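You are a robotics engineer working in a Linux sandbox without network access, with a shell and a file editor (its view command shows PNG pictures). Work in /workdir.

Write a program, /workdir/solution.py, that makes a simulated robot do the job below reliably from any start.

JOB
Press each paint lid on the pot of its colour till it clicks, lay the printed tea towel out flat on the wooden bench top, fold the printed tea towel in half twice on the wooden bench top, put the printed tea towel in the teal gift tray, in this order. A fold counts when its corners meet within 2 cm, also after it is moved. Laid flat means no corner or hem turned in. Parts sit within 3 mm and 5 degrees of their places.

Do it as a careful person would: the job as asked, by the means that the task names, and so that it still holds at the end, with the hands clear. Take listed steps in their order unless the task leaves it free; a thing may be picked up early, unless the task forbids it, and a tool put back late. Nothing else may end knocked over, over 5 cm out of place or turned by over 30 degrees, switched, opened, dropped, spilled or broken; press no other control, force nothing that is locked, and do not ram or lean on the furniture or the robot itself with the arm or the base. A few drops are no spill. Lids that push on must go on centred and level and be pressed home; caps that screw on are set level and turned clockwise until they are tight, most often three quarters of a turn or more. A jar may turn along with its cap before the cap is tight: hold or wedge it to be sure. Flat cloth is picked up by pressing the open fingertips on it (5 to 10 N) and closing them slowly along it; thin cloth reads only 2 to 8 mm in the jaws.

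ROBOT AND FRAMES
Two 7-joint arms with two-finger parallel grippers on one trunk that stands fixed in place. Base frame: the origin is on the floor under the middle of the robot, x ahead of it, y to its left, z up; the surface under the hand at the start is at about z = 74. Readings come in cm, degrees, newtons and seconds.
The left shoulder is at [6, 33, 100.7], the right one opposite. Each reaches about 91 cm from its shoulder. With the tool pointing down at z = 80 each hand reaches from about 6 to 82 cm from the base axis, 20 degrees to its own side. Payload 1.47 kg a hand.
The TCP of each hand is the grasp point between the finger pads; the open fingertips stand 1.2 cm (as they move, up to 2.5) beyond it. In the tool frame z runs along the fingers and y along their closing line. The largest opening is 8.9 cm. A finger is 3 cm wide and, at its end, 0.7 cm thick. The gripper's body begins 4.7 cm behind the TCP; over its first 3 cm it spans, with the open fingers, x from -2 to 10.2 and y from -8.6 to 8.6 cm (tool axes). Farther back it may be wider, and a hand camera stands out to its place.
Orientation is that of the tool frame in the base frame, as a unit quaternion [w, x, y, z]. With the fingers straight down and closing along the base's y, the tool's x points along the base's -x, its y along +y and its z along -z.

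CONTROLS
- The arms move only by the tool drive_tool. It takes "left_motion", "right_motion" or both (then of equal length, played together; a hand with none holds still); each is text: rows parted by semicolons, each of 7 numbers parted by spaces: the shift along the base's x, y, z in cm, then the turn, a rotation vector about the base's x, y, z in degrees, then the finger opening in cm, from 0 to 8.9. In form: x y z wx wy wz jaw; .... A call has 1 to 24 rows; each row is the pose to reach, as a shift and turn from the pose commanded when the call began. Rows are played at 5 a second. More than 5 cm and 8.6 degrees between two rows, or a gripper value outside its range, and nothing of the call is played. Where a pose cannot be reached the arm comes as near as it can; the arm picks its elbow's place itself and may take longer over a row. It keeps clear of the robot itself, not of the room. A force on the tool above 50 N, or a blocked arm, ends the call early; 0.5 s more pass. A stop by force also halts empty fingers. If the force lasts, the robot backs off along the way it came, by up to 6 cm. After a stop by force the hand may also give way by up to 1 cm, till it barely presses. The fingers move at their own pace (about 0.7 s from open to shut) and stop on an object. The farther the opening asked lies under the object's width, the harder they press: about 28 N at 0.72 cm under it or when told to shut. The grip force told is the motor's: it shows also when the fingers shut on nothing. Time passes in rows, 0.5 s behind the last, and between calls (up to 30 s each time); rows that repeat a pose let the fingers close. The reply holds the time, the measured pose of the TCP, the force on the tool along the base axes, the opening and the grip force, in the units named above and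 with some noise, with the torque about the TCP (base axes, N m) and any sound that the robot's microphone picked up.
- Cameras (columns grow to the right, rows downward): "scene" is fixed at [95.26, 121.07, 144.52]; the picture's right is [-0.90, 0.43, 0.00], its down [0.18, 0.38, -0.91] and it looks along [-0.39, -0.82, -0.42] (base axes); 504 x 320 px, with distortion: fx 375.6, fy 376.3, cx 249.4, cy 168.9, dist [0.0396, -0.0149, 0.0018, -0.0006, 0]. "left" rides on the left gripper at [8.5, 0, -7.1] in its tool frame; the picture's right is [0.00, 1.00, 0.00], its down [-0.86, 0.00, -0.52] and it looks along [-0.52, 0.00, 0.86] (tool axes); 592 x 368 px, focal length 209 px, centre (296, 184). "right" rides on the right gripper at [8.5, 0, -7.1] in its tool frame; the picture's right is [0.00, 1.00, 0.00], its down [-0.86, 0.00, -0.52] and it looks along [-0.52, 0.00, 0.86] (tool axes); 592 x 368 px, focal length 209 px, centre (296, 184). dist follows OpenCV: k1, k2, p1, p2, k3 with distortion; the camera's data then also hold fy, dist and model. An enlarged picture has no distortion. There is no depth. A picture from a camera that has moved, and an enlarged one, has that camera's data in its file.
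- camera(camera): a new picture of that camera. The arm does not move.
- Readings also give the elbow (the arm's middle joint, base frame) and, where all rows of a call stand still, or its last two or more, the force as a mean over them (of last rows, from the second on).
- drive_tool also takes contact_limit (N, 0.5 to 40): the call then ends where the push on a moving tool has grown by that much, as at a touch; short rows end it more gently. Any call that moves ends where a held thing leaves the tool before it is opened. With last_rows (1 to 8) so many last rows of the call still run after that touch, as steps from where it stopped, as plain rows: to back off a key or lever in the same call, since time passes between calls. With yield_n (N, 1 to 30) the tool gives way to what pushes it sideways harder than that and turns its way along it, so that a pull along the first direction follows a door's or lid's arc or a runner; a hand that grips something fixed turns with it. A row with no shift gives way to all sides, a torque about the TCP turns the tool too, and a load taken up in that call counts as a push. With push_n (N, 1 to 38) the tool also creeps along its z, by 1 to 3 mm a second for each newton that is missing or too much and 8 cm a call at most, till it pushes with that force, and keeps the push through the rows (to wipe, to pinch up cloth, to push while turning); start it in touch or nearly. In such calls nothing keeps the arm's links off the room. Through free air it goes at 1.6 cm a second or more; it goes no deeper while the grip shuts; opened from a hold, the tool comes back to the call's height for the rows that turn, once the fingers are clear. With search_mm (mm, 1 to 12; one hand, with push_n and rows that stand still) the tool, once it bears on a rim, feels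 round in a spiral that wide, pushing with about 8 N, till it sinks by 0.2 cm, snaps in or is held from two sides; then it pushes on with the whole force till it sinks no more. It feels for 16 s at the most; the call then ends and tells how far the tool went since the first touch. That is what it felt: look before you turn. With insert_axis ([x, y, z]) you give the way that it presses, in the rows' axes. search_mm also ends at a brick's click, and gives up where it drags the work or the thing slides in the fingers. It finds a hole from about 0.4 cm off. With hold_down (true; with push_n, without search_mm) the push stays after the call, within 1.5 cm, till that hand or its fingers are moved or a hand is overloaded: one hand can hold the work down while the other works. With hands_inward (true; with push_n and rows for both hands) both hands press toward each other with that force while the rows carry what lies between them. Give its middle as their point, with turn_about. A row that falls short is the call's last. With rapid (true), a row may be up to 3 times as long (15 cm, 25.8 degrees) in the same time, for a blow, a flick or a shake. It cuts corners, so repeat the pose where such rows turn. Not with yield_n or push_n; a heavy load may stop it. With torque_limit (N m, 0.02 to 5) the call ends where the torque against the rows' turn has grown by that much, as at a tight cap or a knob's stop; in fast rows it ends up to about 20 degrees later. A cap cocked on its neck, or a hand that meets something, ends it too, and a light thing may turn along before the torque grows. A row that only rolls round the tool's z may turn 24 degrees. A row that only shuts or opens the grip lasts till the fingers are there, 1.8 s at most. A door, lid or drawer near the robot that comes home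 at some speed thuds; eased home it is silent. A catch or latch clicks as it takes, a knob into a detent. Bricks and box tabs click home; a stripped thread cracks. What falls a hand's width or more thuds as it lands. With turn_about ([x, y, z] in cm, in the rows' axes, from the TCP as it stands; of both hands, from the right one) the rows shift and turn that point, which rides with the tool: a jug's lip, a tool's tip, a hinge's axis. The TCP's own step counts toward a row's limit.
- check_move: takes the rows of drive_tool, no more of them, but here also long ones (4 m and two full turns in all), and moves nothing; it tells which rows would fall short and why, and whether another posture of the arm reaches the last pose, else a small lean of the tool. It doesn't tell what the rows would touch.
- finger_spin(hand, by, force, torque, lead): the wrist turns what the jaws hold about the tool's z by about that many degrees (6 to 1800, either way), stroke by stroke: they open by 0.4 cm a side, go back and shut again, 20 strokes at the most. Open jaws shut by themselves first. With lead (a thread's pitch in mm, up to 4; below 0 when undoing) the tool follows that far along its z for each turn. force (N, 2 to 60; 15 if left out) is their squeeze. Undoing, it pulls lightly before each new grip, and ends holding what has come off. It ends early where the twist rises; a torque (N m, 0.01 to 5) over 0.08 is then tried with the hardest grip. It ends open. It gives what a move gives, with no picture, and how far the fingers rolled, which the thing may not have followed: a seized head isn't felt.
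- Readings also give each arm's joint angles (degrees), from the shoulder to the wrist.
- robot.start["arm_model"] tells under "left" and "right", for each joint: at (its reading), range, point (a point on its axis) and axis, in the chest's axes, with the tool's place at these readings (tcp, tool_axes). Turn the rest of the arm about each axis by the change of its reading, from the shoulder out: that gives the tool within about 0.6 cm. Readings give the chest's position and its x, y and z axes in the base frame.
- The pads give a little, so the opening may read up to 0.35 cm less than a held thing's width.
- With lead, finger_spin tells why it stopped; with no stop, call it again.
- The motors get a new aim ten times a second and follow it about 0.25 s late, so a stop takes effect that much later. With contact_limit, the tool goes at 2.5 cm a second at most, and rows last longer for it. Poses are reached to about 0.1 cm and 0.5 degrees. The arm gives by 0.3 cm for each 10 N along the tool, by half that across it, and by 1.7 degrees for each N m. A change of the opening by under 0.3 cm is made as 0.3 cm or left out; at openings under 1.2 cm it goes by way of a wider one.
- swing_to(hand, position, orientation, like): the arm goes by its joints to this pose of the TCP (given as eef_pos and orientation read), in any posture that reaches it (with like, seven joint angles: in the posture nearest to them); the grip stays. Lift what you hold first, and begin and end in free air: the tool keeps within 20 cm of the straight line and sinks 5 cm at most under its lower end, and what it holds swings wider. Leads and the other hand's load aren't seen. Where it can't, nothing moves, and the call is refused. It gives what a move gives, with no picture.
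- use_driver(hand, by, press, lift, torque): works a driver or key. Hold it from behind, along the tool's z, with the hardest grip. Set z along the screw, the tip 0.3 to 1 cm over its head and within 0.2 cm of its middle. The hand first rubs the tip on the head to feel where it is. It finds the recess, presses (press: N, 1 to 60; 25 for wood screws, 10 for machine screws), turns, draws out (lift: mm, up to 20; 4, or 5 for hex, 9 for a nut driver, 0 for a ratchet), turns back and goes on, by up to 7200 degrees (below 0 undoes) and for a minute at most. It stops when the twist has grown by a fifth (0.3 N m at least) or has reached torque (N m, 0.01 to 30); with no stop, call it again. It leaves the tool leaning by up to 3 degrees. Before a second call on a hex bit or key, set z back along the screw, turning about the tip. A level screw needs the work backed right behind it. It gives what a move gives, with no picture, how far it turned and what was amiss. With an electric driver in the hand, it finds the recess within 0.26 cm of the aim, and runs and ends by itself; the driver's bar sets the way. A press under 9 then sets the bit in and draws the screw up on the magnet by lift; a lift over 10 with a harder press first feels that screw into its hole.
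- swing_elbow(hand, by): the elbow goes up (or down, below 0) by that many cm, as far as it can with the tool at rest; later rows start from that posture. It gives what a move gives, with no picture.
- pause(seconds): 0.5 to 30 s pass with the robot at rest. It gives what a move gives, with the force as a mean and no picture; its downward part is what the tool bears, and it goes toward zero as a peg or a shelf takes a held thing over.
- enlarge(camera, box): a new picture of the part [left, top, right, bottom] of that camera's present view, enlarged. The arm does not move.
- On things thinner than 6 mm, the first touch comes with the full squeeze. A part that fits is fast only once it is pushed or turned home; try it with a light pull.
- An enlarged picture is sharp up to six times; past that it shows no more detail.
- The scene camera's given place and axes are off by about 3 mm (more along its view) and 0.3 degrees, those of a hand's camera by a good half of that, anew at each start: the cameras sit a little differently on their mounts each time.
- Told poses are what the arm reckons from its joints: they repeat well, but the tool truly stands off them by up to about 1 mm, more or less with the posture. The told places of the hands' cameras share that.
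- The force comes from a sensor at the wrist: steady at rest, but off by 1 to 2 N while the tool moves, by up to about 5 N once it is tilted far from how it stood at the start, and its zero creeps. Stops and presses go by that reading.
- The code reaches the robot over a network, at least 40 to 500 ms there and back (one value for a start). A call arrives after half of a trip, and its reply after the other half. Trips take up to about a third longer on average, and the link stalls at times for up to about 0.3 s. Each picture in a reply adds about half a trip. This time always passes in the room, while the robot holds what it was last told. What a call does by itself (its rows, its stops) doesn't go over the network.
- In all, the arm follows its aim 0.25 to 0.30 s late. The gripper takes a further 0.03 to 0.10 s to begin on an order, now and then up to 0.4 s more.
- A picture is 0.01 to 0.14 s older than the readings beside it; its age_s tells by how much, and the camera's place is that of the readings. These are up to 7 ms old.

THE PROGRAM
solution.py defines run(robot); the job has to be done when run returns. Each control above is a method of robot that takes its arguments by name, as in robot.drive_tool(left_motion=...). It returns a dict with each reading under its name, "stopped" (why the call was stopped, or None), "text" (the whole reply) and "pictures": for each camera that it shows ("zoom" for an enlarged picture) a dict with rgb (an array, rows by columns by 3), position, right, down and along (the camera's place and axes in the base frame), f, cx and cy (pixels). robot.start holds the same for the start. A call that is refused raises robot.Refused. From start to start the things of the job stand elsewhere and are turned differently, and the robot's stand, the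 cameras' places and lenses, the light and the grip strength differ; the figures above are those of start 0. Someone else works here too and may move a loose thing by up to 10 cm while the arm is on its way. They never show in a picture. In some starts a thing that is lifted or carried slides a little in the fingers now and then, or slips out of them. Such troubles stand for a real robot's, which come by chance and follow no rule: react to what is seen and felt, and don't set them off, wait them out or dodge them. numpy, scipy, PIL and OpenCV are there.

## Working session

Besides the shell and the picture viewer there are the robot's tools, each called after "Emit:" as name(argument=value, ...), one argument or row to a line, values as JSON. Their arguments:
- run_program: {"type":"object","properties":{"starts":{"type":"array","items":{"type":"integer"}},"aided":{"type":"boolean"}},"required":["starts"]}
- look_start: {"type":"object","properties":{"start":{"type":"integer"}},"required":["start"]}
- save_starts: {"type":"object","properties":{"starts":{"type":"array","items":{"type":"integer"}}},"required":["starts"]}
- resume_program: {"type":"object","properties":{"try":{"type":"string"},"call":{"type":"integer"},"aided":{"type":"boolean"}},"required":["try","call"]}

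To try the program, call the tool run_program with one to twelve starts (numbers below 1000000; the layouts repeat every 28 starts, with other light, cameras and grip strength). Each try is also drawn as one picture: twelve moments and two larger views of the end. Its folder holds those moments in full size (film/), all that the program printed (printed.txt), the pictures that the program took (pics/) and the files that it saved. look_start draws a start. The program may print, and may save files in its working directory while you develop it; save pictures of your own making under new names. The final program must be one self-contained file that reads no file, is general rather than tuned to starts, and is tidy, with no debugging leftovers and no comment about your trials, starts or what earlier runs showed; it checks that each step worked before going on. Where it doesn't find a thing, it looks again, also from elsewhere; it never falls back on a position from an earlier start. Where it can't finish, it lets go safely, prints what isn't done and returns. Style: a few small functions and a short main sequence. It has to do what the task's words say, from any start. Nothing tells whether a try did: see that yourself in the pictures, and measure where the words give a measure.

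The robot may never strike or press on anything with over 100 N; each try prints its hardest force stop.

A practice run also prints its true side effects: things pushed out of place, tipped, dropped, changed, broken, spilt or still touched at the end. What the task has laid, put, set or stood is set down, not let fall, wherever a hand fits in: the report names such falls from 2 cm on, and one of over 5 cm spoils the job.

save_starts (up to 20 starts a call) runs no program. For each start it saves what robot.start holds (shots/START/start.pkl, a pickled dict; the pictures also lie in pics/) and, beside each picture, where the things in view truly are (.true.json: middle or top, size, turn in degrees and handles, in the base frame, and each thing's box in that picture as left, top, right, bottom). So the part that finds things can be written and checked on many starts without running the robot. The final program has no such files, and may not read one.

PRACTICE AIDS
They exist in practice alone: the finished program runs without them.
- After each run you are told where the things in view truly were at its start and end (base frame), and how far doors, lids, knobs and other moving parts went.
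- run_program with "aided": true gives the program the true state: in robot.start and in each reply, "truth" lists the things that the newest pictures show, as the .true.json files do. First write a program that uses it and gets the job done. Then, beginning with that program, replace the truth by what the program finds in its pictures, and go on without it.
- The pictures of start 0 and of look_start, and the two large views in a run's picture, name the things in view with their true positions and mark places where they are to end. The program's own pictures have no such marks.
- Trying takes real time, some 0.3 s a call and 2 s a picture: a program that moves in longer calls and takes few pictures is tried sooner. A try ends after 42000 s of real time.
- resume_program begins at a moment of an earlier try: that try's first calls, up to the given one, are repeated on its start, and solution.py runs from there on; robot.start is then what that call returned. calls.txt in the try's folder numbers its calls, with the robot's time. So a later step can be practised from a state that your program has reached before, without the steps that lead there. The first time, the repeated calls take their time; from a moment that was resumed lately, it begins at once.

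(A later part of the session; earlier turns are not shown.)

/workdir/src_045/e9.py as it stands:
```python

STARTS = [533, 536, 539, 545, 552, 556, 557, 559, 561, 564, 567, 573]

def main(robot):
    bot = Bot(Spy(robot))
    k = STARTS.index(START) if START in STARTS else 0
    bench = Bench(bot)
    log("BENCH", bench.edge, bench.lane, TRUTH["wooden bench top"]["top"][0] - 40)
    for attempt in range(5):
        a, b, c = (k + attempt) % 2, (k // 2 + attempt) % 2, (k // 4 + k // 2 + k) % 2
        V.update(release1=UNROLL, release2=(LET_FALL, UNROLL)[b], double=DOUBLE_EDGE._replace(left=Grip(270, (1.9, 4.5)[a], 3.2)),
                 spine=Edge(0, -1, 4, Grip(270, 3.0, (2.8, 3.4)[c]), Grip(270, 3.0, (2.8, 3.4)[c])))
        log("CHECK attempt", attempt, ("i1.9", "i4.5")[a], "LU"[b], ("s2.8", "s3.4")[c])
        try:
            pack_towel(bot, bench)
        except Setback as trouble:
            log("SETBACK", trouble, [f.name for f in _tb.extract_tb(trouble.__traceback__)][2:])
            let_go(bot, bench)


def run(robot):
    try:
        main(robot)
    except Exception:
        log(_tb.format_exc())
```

```bash
cd /workdir; cat src/base.py src/geom.py; cat src/e9.py; cat tools/mk.sh
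```

```text
import collections
import contextlib
import itertools

import cv2
import numpy as np
from scipy import ndimage as ndi
from scipy.spatial.transform import Rotation as Rot

HANDS = ("left", "right")
OTHER = {"left": "right", "right": "left"}
SIDE = {"left": 1.0, "right": -1.0}
SHOULDER = {"left": np.array([6.0, 33.0, 100.7]), "right": np.array([6.0, -33.0, 100.7])}
OPEN = 8.9
TOP = 74.0
TIP = 2.45
STRAIGHT = 23.0
DOWN = Rot.from_matrix(np.diag([-1.0, 1.0, -1.0]))


def vec(*a):
    return np.array(a, float)


def norm(v):
    return np.linalg.norm(v, axis=-1)


def unit(v):
    return v / max(norm(v), 1e-9)


def heading(v):
    return np.degrees(np.arctan2(v[1], v[0]))


def toward(angle):
    return vec(np.cos(np.radians(angle)), np.sin(np.radians(angle)))


def right_of(v):
    return vec(v[1], -v[0])


def nearest_turn(angle, near, period=360):
    return near + (angle - near + period / 2) % period - period / 2


def tip_length(jaw):
    """How far the fingertips stand beyond the TCP at this opening."""
    return np.sqrt(5.5 ** 2 - (jaw / 2 - 0.9) ** 2) - 3.0


def pose(xy, z, yaw=180.0, lean=(0.0, 0.0)):
    """Fingertip place, turn about the tool and the lean of the fingers (degrees toward base x and y)."""
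    return vec(xy[0], xy[1], z, yaw, lean[0], lean[1])


def rotation(p):
    return Rot.from_rotvec([p[5], -p[4], 0], degrees=True) * Rot.from_euler("z", p[3], degrees=True) * DOWN


def pointing(p):
    tilt = np.radians(norm(p[4:]))
    return vec(*(unit(p[4:]) * np.sin(tilt)), -np.cos(tilt))


def advance(p, distance):
    return p + vec(*(distance * pointing(p)), 0, 0, 0)


def tcp(p):
    return advance(p, -TIP)[:3]


def stretch(hand, p):
    """Distance from shoulder to wrist; the straight arm spans 64.9 cm."""
    z = pointing(p)
    v = p[:3] - (24.7 + TIP) * z - SHOULDER[hand]
    return np.hypot(v @ z, norm(v - (v @ z) * z) - 7.6)


def reachable(hand, p, limit=62.5):
    """The pose, leaning toward or away from the shoulder as far as it takes to reach it."""
    p = p.copy()
    out = p[:2] - SHOULDER[hand][:2]
    p[4:] -= unit(out) * max(0, 19 - norm(out) - 0.5 * (p[2] - TOP)) / 0.3
    for _ in range(40):
        if stretch(hand, p) > limit:
            p[4:] += 2 * unit(out)
    return p


def motion(a, b):
    """Shift of the TCP and rotation vector that lead from one pose to another."""
    return vec(*(tcp(b) - tcp(a)), *(rotation(b) * rotation(a).inv()).as_rotvec(degrees=True))


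def subdivided(paths, step, turn):
    """The hands' paths in equally many short steps."""
    dense = {h: path[:1] for h, path in paths.items()}
    for legs in zip(*(zip(path, path[1:]) for path in paths.values())):
        n = int(max(max(norm(b[:3] - a[:3]) / step, norm(tcp(b) - tcp(a)) / 4.7, norm(b[3:] - a[3:]) / turn) for a, b in legs)) + 1
        while max(norm(motion(p, p + (b - a) / n)[3:]) for a, b in legs for p in (a, b - (b - a) / n)) > turn + 0.4:
            n += 1
        for h, (a, b) in zip(paths, legs):
            dense[h] += list(np.linspace(a, b, n + 1)[1:])
    return dense


class Setback(Exception):
    """A step did not work; the scene has to be looked at again."""


class Bot:
    def __init__(self, robot):
        self.robot = robot
        self.state = robot.start
        self.gains = {h: white_balance(robot.start["pictures"][h]) for h in HANDS}
        self.jaw = {h: min(OPEN, robot.start[h + "_width"]) if robot.start[h + "_finger_force"] < 3 else 0.0 for h in HANDS}

    def pose(self, h):
        w, x, y, z = self.state[h + "_orientation"]
        turn = Rot.from_quat([x, y, z, w])
        z = turn.apply([0, 0, 1])
        lean = unit(z[:2]) * np.degrees(np.arccos(np.clip(-z[2], -1, 1)))
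        ahead = (Rot.from_rotvec([lean[1], -lean[0], 0], degrees=True).inv() * turn).apply([-1, 0, 0])
        tip = vec(*self.state[h + "_eef_pos"]) + TIP * z
        wound = 180 + SIDE[h] * self.state[h + "_joint angles"][6] + heading(tip - SHOULDER[h])
        return pose(tip, tip[2], nearest_turn(heading(ahead), wound), lean)

    def force(self, h):
        return vec(*self.state[h + "_wrist_force"])

    def wrench(self, h):
        return vec(*self.force(h), *self.state[h + "_ft_torque"])

    def width(self, h):
        return self.state[h + "_width"]

    def heard(self, *sounds):
        return any(s in line for line in self.state["text"].splitlines() if line.startswith("heard") for s in sounds)

    def play(self, rows, **options):
        text = {h + "_motion": "; ".join(" ".join("%.3f" % v for v in r) for r in rs) for h, rs in rows.items()}
        self.state = self.robot.drive_tool(**text, **options)
        self.jaw.update({h: rs[-1][6] for h, rs in rows.items()})
        return self.state

    def follow(self, paths, jaw=None, step=4.5, turn=8.0, **options):
        """Moves the hands together through their lists of poses, and goes on where an elbow was only late in making way."""
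        ahead = subdivided({h: [self.pose(h), *path] for h, path in paths.items()}, step, turn)
        jaws = self.jaw | (jaw if isinstance(jaw, dict) else {} if jaw is None else dict.fromkeys(paths, jaw))
        delays = 0
        while len(next(iter(ahead.values()))) > 1:
            if self.play({h: [[*motion(ps[0], p), jaws[h]] for p in ps[1:25]] for h, ps in ahead.items()}, **options)["stopped"]:
                break
            if not self.misses({h: ps[:25][-1] for h, ps in ahead.items()}):
                ahead = {h: ps[24:] for h, ps in ahead.items()}
            elif "would meet" in self.state["text"] and delays < 3:
                for h in ahead if "robot's body" in self.state["text"] else ():
                    self.lift_elbow(h)
                done = np.argmin(sum(norm(np.array(ps[:-1][:24])[:, :3] - self.pose(h)[:3]) for h, ps in ahead.items()))
                ahead = subdivided({h: [self.pose(h), *ps[done + 1:]] for h, ps in ahead.items()}, step, turn)
                delays += 1
            else:
                break
        return self.state

    def misses(self, poses):
        return any(norm(self.pose(h)[:3] - p[:3]) > 2.5 for h, p in poses.items())

    def go(self, h, *poses, **kw):
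        return self.follow({h: poses}, **kw)

    def settle(self, h, goal):
        for _ in range(4):
            if norm(self.pose(h)[:2] - goal[:2]) > 0.04:
                self.go(h, goal)

    def shift(self, h, by, **kw):
        return self.go(h, self.pose(h) + vec(*by, 0, 0, 0), **kw)

    def fingers(self, hands, *jaws, **options):
        return self.play({h: [[0, 0, 0, 0, 0, 0, j] for j in jaws] for h in hands}, **options)

    def relax(self, h):
        """Brings the elbow up; in free air also back, if it has bent through the straight posture or wound round the shoulder."""
        joints = vec(*self.state[h + "_joint angles"])
        like = joints + max(0, STRAIGHT - joints[3]) * vec(0, -1.1, 0, 2, 0, -0.9, 0)
        turn = heading(self.pose(h)[:2] - SHOULDER[h][:2])
        wrist = SIDE[h] * (self.pose(h)[3] - 180 - turn)
        if abs(joints[2]) > 100 or abs(wrist - joints[6]) > 30:
            like[[0, 1, 2, 4, 6]] = -SIDE[h] * turn, like[1] * np.cos(np.radians(joints[2])), 0, 0, wrist
        with contextlib.suppress(self.robot.Refused):
            if any(like != joints) and self.pose(h)[2] > TOP + 7:
                log("RELAX", h, joints)
                self.state = self.robot.swing_to(hand=h, position=self.state[h + "_eef_pos"], orientation=self.state[h + "_orientation"], like=like.tolist())
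        self.lift_elbow(h)

    def lift_elbow(self, h):
        with contextlib.suppress(self.robot.Refused):
            self.state = self.robot.swing_elbow(hand=h, by=15)

    def look(self, cam, box=None):
        if box is None:
            pic = self.robot.camera(camera=cam)["pictures"][cam]
        else:
            pic = self.robot.enlarge(camera=cam, box=list(box))["pictures"]["zoom"]
        return pic | {"rgb": np.uint8(np.minimum(pic["rgb"] * self.gains.get(cam, 1.0), 255))}


def project(pic, points):
    d = np.asarray(points, float) - pic["position"]
    depth = np.maximum(d @ pic["along"], 1e-3)
    return np.stack([pic["cx"] + pic["f"] * (d @ pic["right"]) / depth,
                     pic["cy"] + pic["f"] * (d @ pic["down"]) / depth], -1) - 0.5


def locate(pic, pixels, z):
    """Where the rays of these pixels meet the level plane at height z."""
    px = np.asarray(pixels, float) + 0.5
    ray = (pic["along"] + (px[..., :1] - pic["cx"]) / pic["f"] * pic["right"]
           + (px[..., 1:] - pic["cy"]) / pic["f"] * pic["down"])
    return pic["position"] + ray * (z - pic["position"][2]) / np.minimum(ray[..., 2:], -1e-3)


def sample(image, pixels):
    px = np.float32(pixels)
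    return cv2.remap(image, px[..., 0], px[..., 1], cv2.INTER_LINEAR)


def lab(rgb):
    return cv2.cvtColor(np.float32(rgb) / 255, cv2.COLOR_RGB2Lab)


class Plan:
    """A picture redrawn as seen from above on the level z; rows run along x, columns along y."""

    def __init__(self, pic, z, low, high, cell):
        self.low, self.cell = np.asarray(low, float), cell
        x, y = np.meshgrid(*(np.arange(a, b, cell) for a, b in zip(low, high)), indexing="ij")
        self.xy = np.dstack([x, y])
        px = project(pic, np.dstack([x, y, np.full(x.shape, z)]))
        self.rgb = sample(np.float32(pic["rgb"]), px)
        self.seen = sample(np.ones(pic["rgb"].shape[:2], np.float32), px) > 0.99

    def around(self, image, radius):
        """The image's values at this distance from each cell, in 16 directions."""
        shifts = [toward(a) * radius / self.cell for a in np.arange(16) * 22.5]
        return np.array([cv2.warpAffine(image, np.float32([[1, 0, -v], [0, 1, -u]]), image.shape[1::-1]) for u, v in shifts])

    def peaks(self, score, least, apart):
        """Cells where the score peaks, the best one last."""
        top = (score == ndi.maximum_filter(score, int(2 * apart / self.cell))) & (score > least)
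        return sorted(zip(*np.nonzero(top)), key=lambda i: score[i])


def white_balance(pic):
    """Gains that give the bench top, which fills most of the picture, its usual colour."""
    plan = Plan(pic, TOP, (35, -50), (85, 25), 0.5)
    wood = plan.rgb[plan.seen & (plan.rgb[..., 0] > np.maximum(plan.rgb[..., 1], 70))] + 5
    gains = vec(1.26, 1, 0.84) / np.median(wood / wood[:, 1:2], 0) if len(wood) else np.ones(3)
    return gains / gains.min()


def maximise(score, guess, spread, rounds=12, count=300):
    """Cross-entropy search; score rates a whole array of candidates at once."""
    random = np.random.default_rng(0)
    best, cover = np.asarray(guess, float), np.diag(np.square(spread, dtype=float))
    for _ in range(rounds):
        tries = np.vstack([best, random.multivariate_normal(best, cover, count)])
        elite = tries[np.argsort(-score(tries))[:count // 8]]
        cover = 0.3 * cover + 0.7 * np.cov(elite.T)
        best = elite[0]
    return best

ORDER = [0, 1, 2, 3]


def layers():
    return np.array(TRUTH["printed tea towel"]["own_corners"])[ORDER]


def note(bot, hand, tag):
    bot.look(hand, (166, 100, 426, 262))
    c = layers()
    r = (c - (*c[:3, :2].mean(0), 74)) * (1, -1, 1)
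    log("STATE %-8s" % tag, " ".join("(%4.1f %4.1f %4.1f)" % tuple(p) for p in r), "xy %.1f" % norm((c[:, None] - c)[..., :2]).max(), "at", c[:3, :2].mean(0), bot.width(hand))


def hover(bot, hand, yaw=180):
    carry(bot, over(hand, layers().mean(0)[:2] + 4 * toward(yaw), 8, yaw), jaw=OPEN)


def drag(bot, hand, pin, inward, yaw, jaws, base, force):
    def at(jaw):
        slope = step / (jaw + FINGER)
        return advance(pose(pin + inward * jaw / 2, TOP + base + step / 2, yaw, inward * np.degrees(slope)), TIP - tip_length(jaw))
    step = LAYER
    carry(bot, *({hand: raised(at(jaws[0]), z)} for z in (6, 3, 1.5)), jaw=jaws[0])
    unloaded, now = bot.wrench(hand), at(jaws[0])
    carry(bot, {hand: now}, step=0.4)
    for jaw, ahead in zip(jaws, jaws[1:]):
        for _ in range(5):
            press, excess = finger_loads(bot, hand, unloaded, inward * (jaw + FINGER))
            log("LOAD", jaw, vec(press, excess, step, base))
            if press - abs(excess) > 0.5 * force:
                break
            tilt = 0.07 * np.clip(excess / press, -1, 1) if press > 3 else 0
            step += tilt
            base += np.clip((press - force) / 20, -force / 25, 0.6) - tilt / 2
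            bot.play({hand: [[*motion(now, at(jaw)), jaw]]})
            now = at(jaw)
        bot.play({hand: [[*motion(now, at(ahead)), ahead]]})
        now = at(ahead)
        log("AFTER", vec(*finger_loads(bot, hand, unloaded, inward * (ahead + FINGER))))


def draw_out(bot, hand, out, side, yaw):
    c = layers()[:, :2]
    outline, top = (c[:3] @ out).max(), c[3] @ out
    log("DEFICIT", outline - top)
    if outline - top < 0.9:
        return
    xy = out * (outline - 0.55) + side * ((c @ side).min() - 1.5)
    gap = outline - top + 0.9
    drag(bot, hand, xy, -out, yaw, np.linspace(gap, 1.25, max(2, int((gap - 1.25) / 0.45) + 1)), 0.45, 10)
    note(bot, hand, "drawn")
    bot.play({hand: [[0, 0, rise, 0, 0, 0, 1.25] for rise in (0.7, 2, 5)]})


def REPAIR(bot, bench, scene):
    along = scene.axis(X)
    out = right_of(along)
    for way, side, yaw in ((out, along, 180), (along, out, 90)):
        c = layers()[:, :2]
        if norm(c[:, None] - c).max() > 1.6 and (c[:3] @ way).max() - c[3] @ way > 1.2:
            draw_out(bot, "right", way, side, heading(along) + yaw)
            hover(bot, "right")
            note(bot, "right", "after")
            log("REPAIRED", TW())
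    return scene


STARTS = [580, 584, 585, 587, 589, 592, 595, 601, 608, 612, 613, 615]


def main(robot):
    bot = Bot(Spy(robot))
    k = STARTS.index(START) if START in STARTS else 0
    bench = Bench(bot)
    log("BENCH", bench.edge, bench.lane, TRUTH["wooden bench top"]["top"][0] - 40)
    for attempt in range(5):
        a, b = (k + attempt) % 2, (k // 2 + attempt) % 2
        V.update(fourfold=FOURFOLD_EDGE._replace(right=Grip(90, INSET, (3.3, 3.9)[a])), force4=(8, 13)[a], chase=(b, 1), beyond1=((-0.2, 0.7), (-0.3, 0.3))[b])
        log("CHECK attempt", attempt, ("d3.3", "d3.9 bal")[a], ("open", "chase")[b])
        try:
            scene = flatten(bot, bench)
            c = np.array(TRUTH["printed tea towel"]["own_corners"])[:, :2]
            ORDER[:] = [int(np.argmax((c - c.mean(0)) @ v)) for v in ((1, -1), (-1, -1), (-1, 1), (1, 1))]
            pack_towel(bot, bench, scene)
        except Setback as trouble:
            log("SETBACK", trouble, [f.name for f in _tb.extract_tb(trouble.__traceback__)][2:])
            let_go(bot, bench)


def run(robot):
    try:
        main(robot)
    except Exception:
        log(_tb.format_exc())
#!/bin/sh
cd /workdir/src && cat base.py geom.py dev.py lidsee.py lids.py clothsee.py devcloth.py cloth.py $1.py > ../solution.py
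```

```bash
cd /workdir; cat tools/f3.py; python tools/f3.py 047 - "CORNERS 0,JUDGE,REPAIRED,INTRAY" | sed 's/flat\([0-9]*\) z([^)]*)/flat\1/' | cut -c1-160
```

```text
# f3.py RUN [starts] : corners by layer (L1..L4) in the towel's frame (toward hems, toward open selvedge), per stage
import sys,re,glob,numpy as np
def tw(l): return np.array([list(map(float,t.split())) for t in re.findall(r'\(([-\d. ]+)\)',l.split('TW')[1].split('xy')[0])])
def f(v): return '('+' '.join('%4.1f'%x for x in v)+')'
run=sys.argv[1]; KEYS=tuple(sys.argv[3].split(',')) if len(sys.argv)>3 else ('LOOSE','SWEPT','HUNG','CORNERS 1')
for d in sorted(glob.glob(f'/workdir/runs/{run}_start*'),key=lambda d:int(d.split('start')[1])):
    if len(sys.argv)>2 and sys.argv[2]!='-' and d.split('start')[1] not in sys.argv[2].split(','): continue
    L=open(d+'/log.txt').read().split('\n')
    var=[l for l in L if l.startswith('VARIANT')]
    print('==',d.split('start')[1],[l for l in L if l.startswith('TAG')][:1],re.findall(r'\[(\d+)\]',[l for l in L if l.startswith('#')][-1])[0],'s')
    o=None; tray=False; pend=[]
    for i,l in enumerate(L):
        if l.startswith('VIEW_flat'):
            o=None; tray=False; pend=[]
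            if l.split()[2]=='True':
                c=tw(l); m=c.mean(0); o=[int(np.argmax((c-m)[:,:2]@v)) for v in ((1,-1),(-1,-1),(-1,1),(1,1))]
                pend=['flat%s z'%l.split()[1]+f(c[o,2])]
        if o is None: continue
        if l.startswith('HELD'): pend.append('%s%s/%s'%(l.split()[1][0],*l.split()[2:4]))
        if l.startswith(('SETBACK','Traceback','CHECK')): print('   ',*pend,l[:150]); pend=[]
        if l.startswith('HUNG'): tray=True
        if l.startswith(KEYS) and 'TW (' in l:
            c=tw(l)[o]; D=np.linalg.norm((c[:,None]-c)[...,:2],axis=-1)
            if D[0,3]>25 and D[1,2]>25:
                print('   ',*pend,'F1 R'+f((c[0]-c[1])[:2]*(1,-1))+' L'+f((c[3]-c[2])[:2])+' z'+f(c[:,2])); pend=[]
            else:
                r=c-np.r_[c[:,:2].mean(0),0.4*tray]; r=r[:,[1,0,2]] if tray else r*(1,-1,1)
                if l.startswith('HUNG'): r[:,2]-=r[:,2].min()
                print('    %-6s'%l.split()[0],' '.join(f(p) for p in r),'xy %.1f 3d %.1f'%(D.max(),np.linalg.norm(c[:,None]-c,axis=-1).max()),*pend); pend=[]
== 580 [] 2824 s
    flat4 T0.24/0.24 F1 R( 0.5 -0.6) L( 1.7  0.0) z( 0.1  1.8  2.2  0.1)
    JUDGE  ( 0.3 -0.7  0.1) ( 1.0 -0.5  1.1) (-0.6  1.2  0.1) (-0.6 -0.1  1.2) xy 2.3 3d 2.5 T0.41/0.41
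    REPAIRED ( 0.4 -0.7  0.1) ( 1.1 -0.6  1.1) (-0.6  1.2  0.1) (-0.8  0.1  1.6) xy 2.5 3d 2.7
    REPAIRED ( 0.3 -0.6  0.1) ( 1.1 -0.5  0.9) (-0.6  1.4  0.1) (-0.8 -0.2  2.2) xy 2.5 3d 2.7
    F0.36/0.24 F0.36/0.32 F0.52/0.43 SETBACK the fingers did not get the whole edge ['finish', 'put_in_tray', 'take_edge']
    CHECK attempt 1 d3.9 bal chase
== 584 [] 2990 s
    flat5 T0.24/0.24 F1 R( 1.2  1.2) L( 0.6 -0.1) z( 0.1  0.3  0.8  1.3)
    JUDGE  ( 0.1  0.5  0.1) (-0.9  0.3  0.3) ( 0.8  0.4  1.7) (-0.1 -1.3  0.8) xy 1.9 3d 2.2 F0.96/0.4 T0.36/0.36
    REPAIRED ( 0.1  0.3  0.1) (-0.8  0.0  0.3) ( 0.9  0.4  1.1) (-0.1 -0.8  0.6) xy 1.7 3d 1.9
    INTRAY ( 0.4 -0.4  0.1) ( 1.3  1.0  0.6) (-0.8 -0.8  0.9) (-0.8  0.3  0.4) xy 2.8 3d 2.8 F0.28/0.28 T0.32/0.56
    CHECK attempt 1 d3.3 chase
== 585 [] 2658 s
    flat4 T0.2/0.2 F1 R( 1.3 -0.0) L( 0.8  0.4) z( 0.7  0.7  0.5  1.2)
    JUDGE  ( 0.3  0.1  0.1) (-1.1  0.1  0.4) (-0.0  0.5  0.9) ( 0.9 -0.5  1.4) xy 2.1 3d 2.3 T0.72/0.48
    INTRAY (-0.2  0.8  0.1) ( 2.1  0.1  0.2) (-0.3 -0.6  0.3) (-1.5 -0.5  0.7) xy 3.6 3d 3.7 F0.28/0.28 T0.36/0.28
    CHECK attempt 1 d3.9 bal open
== 587 [] 3019 s
    flat2 T0.28/0.25 F1 R( 1.3  1.2) L(-0.9  1.1) z( 0.2  2.0  0.1  0.3)
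    JUDGE  (-0.3  0.5  0.2) (-0.1  0.2  1.0) ( 1.0  0.2  1.5) (-0.7 -1.0  1.0) xy 2.1 3d 2.1 T0.25/0.28
    REPAIRED (-0.3  0.5  0.2) (-0.1  0.2  1.2) ( 0.9 -0.0  1.7) (-0.5 -0.7  1.2) xy 1.6 3d 2.0
    INTRAY ( 0.7  1.0  0.1) ( 0.6 -0.9  0.2) (-1.2 -0.9  0.5) (-0.2  0.6  0.8) xy 2.7 3d 2.7 T0.31/0.43
    CHECK attempt 1 d3.3 open
    flat2 T0.28/0.25 F1 R( 1.7  0.5) L( 0.6  0.9) z( 0.1  2.1  0.6  0.6)
    JUDGE  (-0.1 -0.1  0.1) (-0.1 -0.4  0.6) ( 0.1  0.3  0.8) ( 0.1  0.1  1.2) xy 0.7 3d 1.1 T0.19/0.31
    INTRAY ( 0.9  0.6  0.1) (-0.0  0.5  0.5) ( 0.2 -0.8  0.9) (-1.0 -0.2  1.3) xy 2.1 3d 2.4 F0.4/0.37 F0.4/0.43 T0.4/0.84
    CHECK attempt 2 d3.9 bal chase
== 589 [] 2665 s
    flat4 T0.24/0.29 F1 R( 2.0  0.5) L(-0.2  0.2) z( 0.8  1.3  0.9  0.8)
    JUDGE  ( 0.3  0.2  0.1) (-0.3  0.1  0.9) ( 0.8 -0.1  1.4) (-0.7 -0.1  1.2) xy 1.5 3d 1.5 T1.13/0.24
    INTRAY ( 0.3  0.8  0.2) ( 0.9  0.4  0.5) (-0.9 -0.4  0.6) (-0.1 -0.7  1.0) xy 2.0 3d 2.0 F0.43/0.31 T0.48/0.36
    CHECK attempt 1 d3.9 bal chase
== 592 [] 2569 s
    flat2 T0.23/0.21 F1 R(-0.8  0.2) L( 0.3  0.2) z( 0.7  0.9  0.5  0.4)
    JUDGE  ( 0.1 -0.0  0.3) ( 0.7 -0.1  0.5) ( 1.3  0.2  0.7) (-2.1 -0.0  1.6) xy 3.4 3d 3.5 T0.39/0.23
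    REPAIRED (-0.2  0.1  0.1) ( 0.4 -0.0  0.2) ( 0.2  0.3  0.3) (-0.3 -0.3  2.8) xy 0.8 3d 2.7
    INTRAY ( 9.6  2.4  0.1) ( 9.0  1.6  0.1) (-10.1 -2.5  0.1) (-8.6 -1.6  1.7) xy 20.3 3d 20.3 F0.31/1.04 T0.39/0.31
    CHECK attempt 1 d3.3 chase
    flat1 Traceback (most recent call last):
== 595 [] 2969 s
    flat2 T0.77/0.2 F1 R( 0.3 -0.2) L( 0.3 -0.1) z( 0.9  0.9  0.9  0.9)
    JUDGE  (-0.0 -0.1  0.2) (-0.4 -0.1  0.4) ( 0.5  1.7  0.1) ( 0.1 -1.5  0.6) xy 3.2 3d 3.3 T0.24/0.33
    REPAIRED (-0.1 -0.4  0.2) (-0.7 -0.4  0.3) ( 0.3  1.7  0.1) ( 0.4 -0.8  0.8) xy 2.5 3d 2.6
    INTRAY (-3.7  8.4  1.4) (-3.3  8.1  2.2) ( 3.1 -7.5  0.1) ( 3.9 -9.2  0.6) xy 19.2 3d 19.2 F0.35/0.29 F0.4/0.29 T0.99/0.77
    CHECK attempt 1 d3.9 bal open
    flat2 T0.2/0.2 F1 R( 0.2  1.0) L( 0.5  0.4) z( 0.1  0.8  0.8  1.1)
    JUDGE  ( 0.0  0.1  0.1) (-0.4 -0.1  0.4) ( 0.2  0.2  1.3) ( 0.1 -0.2  1.5) xy 0.7 3d 1.4 T0.64/0.29
    F0.33/0.33 F0.33/0.79 F0.4/0.64 SETBACK the fingers did not get the whole edge ['finish', 'put_in_tray', 'take_edge']
    CHECK attempt 2 d3.3 chase
== 601 [] 2603 s
    flat2 T0.24/0.28 F1 R(-0.4  0.5) L( 0.4 -0.1) z( 0.1  1.1  0.7  0.7)
    JUDGE  (-0.2 -0.1  0.1) ( 0.4 -0.7  0.6) ( 0.1  1.4  0.5) (-0.2 -0.5  0.7) xy 2.1 3d 2.1 T0.24/1.0
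    REPAIRED (-0.3 -0.3  0.1) ( 0.3 -0.9  0.6) ( 0.0  1.2  0.5) ( 0.0 -0.1  0.8) xy 2.1 3d 2.1
    INTRAY ( 8.3  8.2  0.1) (-7.1 -1.4  0.7) (-1.7 -4.0  0.1) ( 0.6 -2.8  1.1) xy 18.1 3d 18.2 F0.4/0.32 F0.4/1.16 T0.4/1.28
    CHECK attempt 1 d3.3 open
== 608 [] 2523 s
    flat2 T0.23/0.23 F1 R( 1.3  0.6) L( 0.6  0.1) z( 1.2  1.6  0.7  0.8)
    JUDGE  ( 0.6  0.4  0.5) (-0.1 -0.1  0.7) (-0.3  0.7  1.4) (-0.2 -0.9  1.1) xy 1.6 3d 1.6 T0.2/0.29
    REPAIRED ( 0.5  0.2  0.5) (-0.0 -0.3  0.8) (-0.2  0.6  0.9) (-0.1 -0.6  1.0) xy 1.2 3d 1.2
    INTRAY (-0.2  0.6  0.2) ( 0.0  0.7  0.4) ( 0.4 -0.6  0.8) (-0.3 -0.8  0.8) xy 1.5 3d 1.6 T0.33/0.33
    CHECK attempt 1 d3.9 bal chase
== 612 [] 3071 s
    flat3 T0.23/0.27 F1 R( 0.7 -0.3) L( 1.3 -0.7) z( 0.7  2.9  1.6  0.6)
    JUDGE  ( 0.1 -0.7  0.4) ( 1.0 -0.8  1.0) (-0.5  1.7  0.6) (-0.5 -0.2  1.6) xy 2.9 3d 2.9 F0.23/0.39 T0.39/0.35
    REPAIRED ( 0.1 -0.9  0.4) ( 1.0 -0.9  1.0) (-0.4  1.5  0.4) (-0.5  0.5  1.8) xy 2.8 3d 2.8
    REPAIRED ( 0.0 -0.9  0.5) ( 0.8 -1.0  1.1) (-0.4  1.6  0.3) (-0.5  0.4  1.8) xy 2.9 3d 3.0
    F0.35/0.27 F0.31/0.27 F0.31/0.35 SETBACK the fingers did not get the whole edge ['finish', 'put_in_tray', 'take_edge']
    CHECK attempt 1 d3.3 chase
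== 613 [] 3039 s
    flat2 T0.23/0.27 F1 R( 1.0 -0.0) L( 0.2 -0.1) z( 0.1  1.7  1.2  1.0)
    JUDGE  (-0.2  0.2  0.1) (-0.4 -0.0  0.5) ( 0.6  0.6  0.9) (-0.1 -0.8  0.7) xy 1.5 3d 1.5 F0.21/0.32 T0.27/0.36
    INTRAY ( 0.2  0.5  0.1) ( 0.6  0.2  0.8) (-0.4 -1.0  0.9) (-0.5  0.3  1.0) xy 1.6 3d 1.8 F0.27/0.32 T0.32/0.53
    CHECK attempt 1 d3.9 bal open
== 615 [] 2821 s
    flat5 Traceback (most recent call last):
```

```bash
cd /workdir; nproc; free -g; cat tools/peer.py; cat tools/im.py; ls runs | tail -20; python - <<'E'
import json,glob
f=sorted(glob.glob('/workdir/runs/047_start580/truth*.json'))[-1]
for t in json.load(open(f)): print(t)
E
```

```text
2
               total        used        free      shared  buff/cache   available
Mem:               3           0           3           0           0           3
Swap:              0           0           0
# peer.py RUN KEY limit cols scale [off]: pictures before KEY where true spread < limit, with true corners drawn
import sys; sys.path.insert(0,'/workdir/tools')
from mv import *
run,key,lim,cols,scale=sys.argv[1:6]; off=int(sys.argv[6]) if len(sys.argv)>6 else 0
ims=[];lab=[]
for d in sorted(glob.glob(f'/workdir/runs/{run}_start*')):
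    n=sum(l.startswith(key) for l in open(d+'/log.txt'))
    for k in range(n):
        f=picbefore(d,key,off,k)
        if not f: continue
        T=truth_of(f).get('printed tea towel')
        if not T: continue
        c=np.array(T['own_corners']); e=np.linalg.norm((c[:,None]-c)[...,:2],axis=-1).max()
        if e>float(lim): continue
        pic=loadpic(f); im=pic['rgb'][:,:,::-1].copy()
        for p in G['project'](pic,c): cv2.circle(im,tuple(int(v) for v in p),4,(255,0,255),1)
        ims.append(cv2.resize(im,(592,368))); lab.append('%s:%d %.1f'%(d.split('start')[1],k,e))
mont(ims,int(cols),'/workdir/tmp/a.png',lab,float(scale))
# im.py cols scale RUN_startS:callnum,callnum[@l,t,r,b] ... -> tmp/a.png
import sys,glob; sys.path.insert(0,'/workdir/tools')
from common import *
ims=[];lab=[]
for a in sys.argv[3:]:
    a,*box=a.split('@'); d,ns=a.split(':')
    for n in ns.split(','):
        f=glob.glob(f'/workdir/runs/{d}/pics/{int(n):03d}_*.png')[0]
        im=cv2.imread(f)
        if box:
            l,t,r,b=map(int,box[0].split(',')); im=im[t:b,l:r]
        ims.append(im); lab.append(d[4:]+':'+n)
h=max(i.shape[0] for i in ims); w=max(i.shape[1] for i in ims)
ims=[cv2.resize(i,(w,h)) for i in ims]
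mont(ims,int(sys.argv[1]),'/workdir/tmp/a.png',lab,float(sys.argv[2]))
042_start567
042_start573
043_start552
044_start552
045_start552
046_start552
047_start580
047_start584
047_start585
047_start587
047_start589
047_start592
047_start595
047_start601
047_start608
047_start612
047_start613
047_start615
048_start552
049_start552
{'name': 'red paint lid', 'centre': [38.6, -46.7, 75.5], 'size': [4.1, 4.1, 1.2], 'yaw': 157.0, 'tilt': 0, 'foot_top_z': [74.9, 76.1]}
{'name': 'yellow paint lid', 'centre': [27.2, -64.2, 74.6], 'size': [4.1, 4.1, 1.2], 'yaw': 158.0, 'tilt': 0, 'foot_top_z': [74.0, 75.2]}
{'name': 'green paint lid', 'centre': [45.4, -44.8, 75.3], 'size': [4.1, 4.1, 1.2], 'yaw': 11.0, 'tilt': 23, 'foot_top_z': [73.8, 76.9]}
{'name': 'blue paint lid', 'centre': [43.3, -54.0, 75.5], 'size': [4.1, 4.1, 1.2], 'yaw': 9.0, 'tilt': 0, 'foot_top_z': [74.9, 76.1]}
{'name': 'orange paint lid', 'centre': [26.3, -47.2, 75.3], 'size': [4.1, 4.1, 1.2], 'yaw': -168.0, 'tilt': 23, 'foot_top_z': [73.9, 76.8]}
{'name': 'black paint lid', 'centre': [23.5, -57.1, 74.6], 'size': [4.1, 4.1, 1.2], 'yaw': -3.0, 'tilt': 0, 'foot_top_z': [74.0, 75.2]}
{'name': 'printed tea towel', 'centre': [45.9, -8.9, 74.5], 'corners': [[32.2, -2.9, 74.8], [35.3, -19.5, 74.5], [58.6, -15.3, 75.9], [56.7, 2.0, 74.2]], 'top_z': 76.4, 'own_corners': [[58.5, -13.6, 74.9], [57.2, -15.2, 74.3], [58.6, -15.3, 75.9], [58.4, -13.9, 74.1]], 'lies_open': 0.26}
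{'name': 'wooden bench top', 'top': [62.3, -12.8, 74.0], 'size': [118.0, 80.0], 'yaw': 90.0}
{'name': 'towel tray', 'top': [34.6, 30.4, 74.4], 'size': [29.2, 21.7], 'yaw': -91.0}
```

```bash
cd /workdir; grep -n "FOURFOLD_EDGE\|SPINE" src_042/cloth.py | head; sed -n '/^def put_in_tray/,/^def let_go/p' src_042/cloth.py; cat src/e25.py; cat src/dry.py | head -100; cat tmp/t7.py
```

```text
17:SPINE = Edge(0, -1, 4, Grip(270, 3.0, 2.8), Grip(270, 3.0, 2.8))
598:V.update(double=DOUBLE_EDGE, spine=SPINE)
def put_in_tray(bot, bench, scene):
    """Lifts the folded towel by its last fold and draws it into the tray over the far wall."""
    hold, across = take_edge(bot, bench, scene, V["spine"]), bench.tray_way
    start, angle, far = hold.ends.mean(0), heading(way_of(hold.ends)), right_of(across)
    way = (0, 0, 11), (0, 0.05, 17), (0.1, 0.3, 21), (0.5, 0.7, 22), (1, 1, 22)
    carry(bot, *(hold.poses(start + (bench.tray + 11.5 * far - start) * gone, toward(angle + (90 - angle) * turned), -1, z) for gone, turned, z in way), step=3.5)
    bot.look("scene"); log("HUNG", TW())
    descent = (11.5, 17.5), (6, 16), (1.5, 12.5), (-2.3, 8), (-5.3, 5.5)
    carry(bot, *(hold.poses(bench.tray + far * ahead - across, across, -1, z) for ahead, z in descent), step=2)
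    lay_edge(bot, hold, bench.tray - 9.6 * far - across, across, -1, 1.1, LEAVE)


def let_go(bot, bench):

ORDER = [3, 0, 1, 2]
SPINE = Edge(0, -1, 4, Grip(270, 3.0, 1.8), Grip(270, 3.0, 1.8))


def layers():
    return np.array(TRUTH["printed tea towel"]["own_corners"])[ORDER]


def state(bot, tag, tray=True, box=None):
    bot.look("left", box)
    c = layers()
    r = c - (*c[:, :2].mean(0), 74 + 0.4 * tray)
    r = r[:, [1, 0, 2]] if tray else r * (1, -1, 1)
    log("STATE %-8s" % tag, " ".join("(%4.1f %4.1f %4.1f)" % tuple(p) for p in r), "xy %.1f 3d %.1f" % (norm((c[:, None] - c)[..., :2]).max(), norm(c[:, None] - c).max()),
        "dx", c[:, 0] - bot.pose("left")[0], "hand", bot.pose("left")[[0, 2]] - (0, 74.4))


def lift_spine(bot, bench, scene, edge):
    hold = Hold(edge, scene.ends(scene.axis(toward(edge.way)), edge.side))
    carry(bot, above(hold.bites, 12), jaw=OPEN)
    carry(bot, above({h: bite._replace(xy=bite.xy + 2 * bite.out) for h, bite in hold.bites.items()}, 10), jaw=OPEN)
    hold = Hold(edge, bench.ends_below(hold.ends, edge.side, 1.3))
    hold.opening = edge.right.depth + 1.7
    log("ENDS", 4, *hold.ends, TW())
    base = 0.4 * (edge.way != 0)
    stroke(bot, hold.bites, (*np.arange(hold.opening, 1.3, -0.5), 0), 0.43, base, 10, (5.5, 3, 1.5))
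    zoom(bot, ["left"], "shut")
    log("HELD", *[bot.width(h) for h in HANDS])
    return hold


def land(bot, bench, hold, path):
    across = bench.tray_way
    far = right_of(across)
    start, angle = hold.ends.mean(0), heading(way_of(hold.ends))
    way = (0, 0, 3), (0, 0, 11), (0, 0.05, 17), (0.1, 0.3, 21), (0.5, 0.7, 22), (1, 1, 22)
    middle = lambda a: bench.tray + far * (a - hold.edge.right.depth) - 0.5 * across
    carry(bot, *(hold.poses(start + (middle(path[0][0]) - start) * gone, toward(angle + (90 - angle) * turned), -1, z) for gone, turned, z in way), step=3.5)
    state(bot, "hung")
    for a, h in path:
        carry(bot, hold.poses(middle(a), across, -1, h + 0.4), step=1.5)
        state(bot, "%.1f/%.1f" % (a, h))
    release(bot, {h: -far for h in HANDS}, ((1.3, 0, 0), (2, 0, 0.3), (2, 0, 1.5), (2, 0, 3.2)))
    carry(bot, hold.poses(middle(a), across, -1, 10))
    state(bot, "laid")
    carry(bot, over("right", bot.pose("right")[:2] - 8 * Y, 16, bot.pose("right")[3]))
    carry(bot, over("left", bench.tray + (2, 4), 22, 270) | over("right", (bench.edge + 20, bench.tray[1] - 45), 24, 270), jaw=OPEN)
    state(bot, "intray")
    return Scene(bot.look("left"), TOP + 0.9, (bench.tray - 18, bench.tray + 18), 0.1)


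PATH = (9, 17.3), (4.9, 15), (6.7, 13.4), (5.2, 12), (1.7, 9), (-1.3, 6), (-3.9, 3), (-5.1, 0.7)


def run(robot):
    try:
        bot = resumed(robot, "042_start552")
        bench = Bench(bot)
        scene = fold_across(bot, bench, bench.close_view(vec(46, -8)))
        state(bot, "bench", False)
        scene = land(bot, bench, lift_spine(bot, bench, scene, SPINE), PATH)
        scene = land(bot, bench, lift_spine(bot, bench, scene, SPINE._replace(way=90)), PATH)
    except Exception:
        log(_tb.format_exc())


TOP = 76.5
W = {}
_log = log
_init = Plan.__init__
Bot.width = lambda self, h: 0.5
Bot.wrench = lambda self, h: vec(0, 0, 11 if self.pose(h)[2] < TOP + 1.2 else 0, 0, 0, 0)
zoom = lambda *a: None


def fake_look(self, cam, box=None):
    if cam == "scene":
        return None
    p = self.pose(cam); R = rotation(p)
    return dict(position=tcp(p) + R.apply([8.5, 0, -7.1]), right=R.apply([0, 1, 0]), down=R.apply([-.856, 0, -.517]), along=R.apply([-.517, 0, .856]), f=209, cx=296, cy=184, rgb=np.zeros((240, 592, 3), np.uint8))


Bot.look = fake_look


def paint(self, pic, z, low, high, cell):
    _init(self, pic, z, low, high, cell)
    xy = self.xy; rgb = self.rgb
    rgb[:] = 60
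    rgb[xy[..., 0] > W["xn"]] = (140, 110, 88)
    rgb[(abs(xy - W["tray"]) < TRAY_SIZE / 2).all(-1)] = (20, 130, 140)
    o, u, v, a, b = W["towel"]
    q = (xy - o) @ np.array([u, v]).T
    m = (q > 0).all(-1) & (q < (a, b)).all(-1)
    rgb[m] = 235
    rgb[m & (norm((q - STARS[0] + (5.33, 3.5)) % (10.67, 7) - (5.33, 3.5)) < 1.2)] = (50, 80, 190)
    rgb[m & (norm((q - HEARTS[0] + (5.33, 3.5)) % (10.67, 7) - (5.33, 3.5)) < 1.2) & (q[..., 1] > 3) & (q[..., 1] < 32)] = (200, 50, 50)
    rgb[~self.seen] = 0


Plan.__init__ = paint


def log(*a):
    _log(*a)
    b = W.get("bench"); k = str(a[0])
    if k.startswith("#") and b:
        _log("    elbows", b.bot.state["left_elbow"], b.bot.state["right_elbow"], b.bot.state["left_joint angles"], b.bot.state["right_joint angles"])
    if k == "PRESS":
        W["n"] += 1
        if W["n"] == 1:
            W["towel"] = vec(b.edge + 24, b.lane + 2), toward(25), toward(115), 33, 14
        if W["n"] == 2:
            W["towel"] = vec(b.edge + 16, b.lane - 5), toward(-20), toward(70), 33, 14
        if W["n"] == 3:
            s = 1 if START % 2 else -1
            W["towel"] = vec(b.edge + 7, min(b.lane + 10, 0) - 4), toward(-20 - 36 * s), toward(-20 + 54 * s), 30, 20
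        if W["n"] == 4:
            W["towel"] = vec(b.edge + 12, b.lane + 1), toward(-54), toward(36), 30, 30
        if W["n"] == 5:
            W["towel"] = vec(max(b.edge + 4, 27), b.lane - 17.5), X, Y, 40, 35
            if START > 0 and START % 2:
                W["towel"] = vec(b.edge + 18, b.lane + 18), -Y, X, 42, 35
        if W["n"] == 6:
            W["towel"] = vec(max(b.edge + 3, 26), b.lane - 17.5), X, Y, 49, 35.4
    if k == "ENDS" and W["n"] >= 6 and a[1] < 4:
        W["m"] = W.get("m", 0) + 1
        x = max(b.edge + 28, 55) - 24.3
        if W["m"] == 1:
            W["towel"] = vec(x, b.lane - 17.5), X, Y, 24.3, 35
        if W["m"] == 2:
            W["towel"] = W["towel"][:4] + (28,)
        if W["m"] == 3:
            W["towel"] = W["towel"][0] + (0, 8), X, Y, 24.3, 10
    if k == "ENDS" and a[1] == 4:
        W["m"] = 9
    if k == "SHUT" and W.get("m") == 9:
        W["towel"] = W["towel"][0] + (0, 8), X, Y, 24.3, 10
    if k == "HUNG":
        W["towel"] = b.tray - (9.6, 13.15), X, Y, 17.5, 24.3
    if k == "HELD" and W.get("m") == 2:
        W["towel"] = vec(W["towel"][0][0], max(W["towel"][0][1], min(-12, b.tray[1] - 38))), X, Y, 24.3, 17.5


def run(robot):
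    try:
        bot = Bot(Spy(robot))
        W.update(xn=TRUTH["wooden bench top"]["top"][0] - 40, tray=vec(*TRUTH["towel tray"]["top"][:2]), n=0)
        W["towel"] = vec(*TRUTH["printed tea towel"]["centre"][:2]) - (10, 7), X, Y, 20, 14
        W["bench"] = bench = Bench(bot)
        log("BENCH", bench.edge, bench.lane, bench.tray, bench.tray_way)
        bot.go("right", pose((38, -46), 114, 340), pose((58, bench.lane - 36), 85, 180))
        pack_towel(bot, bench)
        log("DONE")
    except Exception:
        log(_tb.format_exc())

wood_colour = lambda pic: (np.log(145 / 93), np.log(93))
Scene.lies_flat = lambda self: self.area() > 1600

white_balance = lambda pic: np.ones(3)
GROSS = GROSS2 = lambda: 0; REPAIR = lambda bot, bench, scene: scene
# offline rehearsal with IK check of every row
import sys; sys.path.insert(0,'tools')
from fake import *
import ik as K
g={}; exec(open('solution.py').read(),g)
class F2(Fake):
    q={'left':None,'right':None}
    def drive_tool(s,**kw):
        st0=s.st
        for h in ('left','right'):
            if h+'_motion' in kw:
                rs=kw[h+'_motion'].split(';'); m=0
                for i in range(1,len(rs)+1):
                    t=s.t; b=g['Bot'].__new__(g['Bot']); b.state=Fake.drive_tool(s,**{h+'_motion':';'.join(rs[:i])}); s.st=st0; s.t=t
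                    m=max(m,g['stretch'](h,b.pose(h)))
                if m>64.35: print('STRETCHWARN',h,round(m,2),b.pose(h).round(1))
        st=Fake.drive_tool(s,**kw); b=g['Bot'].__new__(g['Bot']); b.state=st
        for h in ('left','right'):
            if h+'_motion' in kw and kw[h+'_motion'].count(';')>1:
                p=b.pose(h); q,e=K.ik(h,p)
                rel=p[3]-g['heading'](p[:3]-g['SHOULDER'][h])
                if e>0.3 or not 10<rel<350: print('IKWARN',h,p.round(1),round(e,1),round(rel))
        return st
g['run'](F2(int(sys.argv[1])))
```

```bash
cd /workdir; grep -v "^#" runs/048_start552/log.txt | cut -c1-220 | head -70; grep "^#" runs/048_start552/log.txt | cut -c1-30 | awk 'NR%10==0' | tr '\n' ' '
```

```text
TRAYSEEN [34.79, 30.47] [29.74, 21.84] 88.6 [34.6, 30.4, 74.4] -91.0
TRAYSEEN [34.28, 30.49] [29.84, 22.81] 88.81 [34.6, 30.4, 74.4] -91.0
FOLDED [25.74, 37.63] 907.32 TW (58.9 -25.2 0.2) (57.6 8.8 1.6) (58.0 9.1 0.8) (58.7 -25.1 0.1) xy 34.3 xyz 34.3 open 0.52 top 1.7
ENDS 2 0 [58.31, 9.4] [34.0, 10.3] TW (58.9 -25.2 0.2) (57.6 8.8 1.6) (58.0 9.1 0.8) (58.7 -25.1 0.1) xy 34.3 xyz 34.3 open 0.52 top 1.7
LOAD [0.4, -1.56, 0.26, 0.05] [0.5, -1.82, 0.26, 0.05]
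LOAD [7.1, 5.25, 0.26, -0.33] [4.5, 1.7, 0.26, -0.33]
LOAD [9.3, 7.11, 0.26, -0.45] [8.3, -0.23, 0.26, -0.58]
PRESS
Z_shut 0.48
SHUT [56.88, 6.27, 74.23] TW (58.2 -25.2 0.2) (57.9 6.6 2.9) (58.2 6.4 0.1) (58.1 -25.1 0.1) xy 31.8 xyz 31.9 open 0.48 top 2.9
BEHIND 0.0
Z_edge 0.32 0.6
HELD True 0.32 0.6 [56.31, 1.17, 80.02] [36.3, 1.53, 79.95] TW (58.2 -25.2 0.2) (57.3 1.1 8.8) (57.6 1.2 6.0) (58.1 -25.1 0.1) xy 26.4 xyz 27.7 open 0.4 top 8.8
TAILS [59.91, -14.71] [35.2, -16.72] 0.47 TW (59.8 -14.7 0.2) (57.8 -5.3 9.8) (58.1 -5.2 7.0) (59.7 -14.6 0.1) xy 9.7 xyz 13.6 open 0.3 top 9.8
SLID [-4.04, -4.07] TW (59.4 -15.1 0.2) (59.8 -11.9 3.7) (60.1 -11.8 0.9) (59.2 -15.0 0.1) xy 3.4 xyz 4.8 open 0.26 top 3.7
Z_down 0.32 0.65
DOWN [58.83, -12.01, 74.92] [38.87, -13.7, 74.85] TW (59.4 -15.1 0.2) (59.8 -11.9 3.7) (60.2 -11.8 0.9) (59.2 -15.0 0.1) xy 3.4 xyz 4.8 open 0.26 top 3.7
LOOSE TW (59.7 -15.3 0.2) (60.2 -15.5 0.8) (60.1 -12.4 2.1) (59.6 -15.2 0.1) xy 3.1 xyz 3.5 open 0.27 top 2.7
LOAD [1.6, -4.78, -0.14, 0.6] [1.0, -6.34, -0.14, 0.6]
LOAD [3.5, -3.8, -0.14, 0.51] [2.4, 0.06, -0.14, 0.48]
PRESS
TRAYSEEN [34.42, 30.39] [30.12, 22.62] 88.6 [34.6, 30.4, 74.4] -91.0
FOLDED [26.22, 18.57] 466.8 TW (59.9 -15.2 0.2) (60.4 -15.5 0.6) (60.7 -14.2 1.0) (59.8 -15.1 0.1) xy 1.3 xyz 1.6 open 0.27 top 2.7
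STATE bench    (-0.4  0.1  0.1) (-0.3  0.2  0.2) ( 0.2  0.5  0.6) ( 0.5 -0.8  1.0) xy 1.3 3d 1.6 dx [11.83, 11.93, 12.43, 12.73] hand [47.97, 41.54]
ENDS 4 [59.71, 2.28] [34.33, -0.59] TW (59.9 -15.2 0.2) (60.4 -15.5 0.6) (60.7 -14.2 1.0) (59.8 -15.1 0.1) xy 1.3 xyz 1.6 open 0.27 top 2.7
LOAD [0.3, -1.81, 0.52, 0.05] [1.1, 0.26, 0.52, 0.05]
LOAD [6.1, 4.31, 0.52, -0.35] [7.3, 1.4, 0.52, -0.35]
PRESS
Z_shut 0.4
HELD 0.4 0.72
STATE hung     ( 7.6 -2.3  4.0) (-8.9  2.0 -0.3) (-9.5  2.1 -0.3) (10.7 -2.0  7.0) xy 20.6 3d 21.9 dx [1.98, 6.28, 6.38, 2.28] hand [43.32, 21.36]
STATE 9.0/17.3 ( 8.6 -2.4  0.7) (-9.8  2.5 -0.3) (-10.2  3.0  0.0) (11.4 -3.1  3.0) xy 22.4 3d 22.6 dx [1.61, 6.51, 7.01, 0.91] hand [43.59, 17.21]
STATE 4.9/15.0 ( 8.7 -3.3  0.1) (-9.9  2.8 -0.3) (-10.4  3.2  0.0) (11.5 -2.8  2.0) xy 22.7 3d 22.8 dx [4.48, 10.58, 10.98, 4.98] hand [39.62, 15.01]
STATE 6.7/13.4 ( 8.8 -3.4  0.4) (-9.8  2.8 -0.3) (-10.2  3.3  0.0) (11.1 -2.6  0.1) xy 22.1 3d 22.1 dx [2.67, 8.87, 9.37, 3.47] hand [41.33, 13.4]
STATE 5.2/12.0 ( 8.7 -3.7  0.3) (-9.7  2.9 -0.3) (-10.2  3.5  0.0) (11.1 -2.8  0.9) xy 22.2 3d 22.2 dx [4.16, 10.76, 11.36, 5.06] hand [39.84, 11.98]
STATE 1.7/9.0  ( 8.5 -4.1  0.1) (-9.7  3.2 -0.3) (-10.0  3.8 -0.1) (11.1 -3.1  1.3) xy 22.2 3d 22.2 dx [7.5, 14.8, 15.4, 8.5] hand [36.3, 9.0]
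STATE -1.3/6.0 ( 8.4 -4.1  0.1) (-9.7  3.3 -0.3) (-9.8  3.8 -0.2) (11.1 -3.0  1.4) xy 22.0 3d 22.0 dx [10.33, 17.73, 18.23, 11.43] hand [33.37, 6.06]
STATE -3.9/3.0 ( 8.5 -3.5  0.1) (-9.6  3.2 -0.3) (-10.0  3.1 -0.2) (11.0 -2.6  1.2) xy 21.8 3d 21.8 dx [12.99, 19.69, 19.59, 13.89] hand [30.71, 2.95]
STATE -5.1/0.7 ( 8.5 -3.3  0.1) (-9.6  3.3 -0.3) (-9.9  2.9  0.2) (11.0 -3.0  1.1) xy 21.7 3d 21.7 dx [14.03, 20.63, 20.23, 14.33] hand [29.67, 0.93]
STATE laid     ( 8.5 -3.4  0.1) (-9.4  3.5 -0.3) (-9.6  3.0  0.2) (10.6 -3.0  1.1) xy 21.2 3d 21.2 dx [13.66, 20.56, 20.06, 14.06] hand [29.54, 9.52]
STATE intray   ( 8.5 -3.4  0.1) (-9.4  3.5 -0.3) (-9.6  3.0  0.2) (10.6 -3.0  1.1) xy 21.2 3d 21.2 dx [6.78, 13.68, 13.18, 7.18] hand [36.42, 21.6]
ENDS 4 [26.77, 41.67] [27.65, 17.07] TW (50.1 21.3 0.1) (49.6 21.1 0.6) (43.6 41.4 1.5) (43.2 39.2 0.5) xy 21.2 xyz 21.2 open 0.28 top 5.7
Traceback (most recent call last):
  File "solution.py", line 1438, in run
    scene = land(bot, bench, lift_spine(bot, bench, scene, SPINE._replace(way=90)), PATH)
                             ~~~~~~~~~~^^^^^^^^^^^^^^^^^^^^^^^^^^^^^^^^^^^^^^^^^^^
  File "solution.py", line 1402, in lift_spine
    stroke(bot, hold.bites, (*np.arange(hold.opening, 1.3, -0.5), 0), 0.43, base, 10, (5.5, 3, 1.5))
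    ~~~~~~^^^^^^^^^^^^^^^^^^^^^^^^^^^^^^^^^^^^^^^^^^^^^^^^^^^^^^^^^^^^^^^^^^^^^^^^^^^^^^^^^^^^^^^^^^
  File "solution.py", line 934, in stroke
    carry(bot, *({h: reachable(h, raised(p, z), 64.2) for h, p in at(jaws[0]).items()} for z in heights), jaw=jaws[0])
    ~~~~~^^^^^^^^^^^^^^^^^^^^^^^^^^^^^^^^^^^^^^^^^^^^^^^^^^^^^^^^^^^^^^^^^^^^^^^^^^^^^^^^^^^^^^^^^^^^^^^^^^^^^^^^^^^^^
  File "solution.py", line 840, in carry
    raise Setback(stopped or "a hand fell short")
<run_path>.Setback: stopped in row 3 (left hand): the force on the tool passed its limit at 70 N (the readings are from after the stop); the commanded pose is now the measured one

#10 [18] t=263.8  l n=4 [56.79 #20 [89] t=276.7  l n=13 [56.8 #30 [145] t=286.9  l n=4 [58.7 #40 [186] t=302.4  l n=10 [56. #50 [248] PIC 21 left [[49.6,  #60 [302] PIC 26 left [[51.1,  #70 [345] t=333.6  r n=3 [29.0 
```

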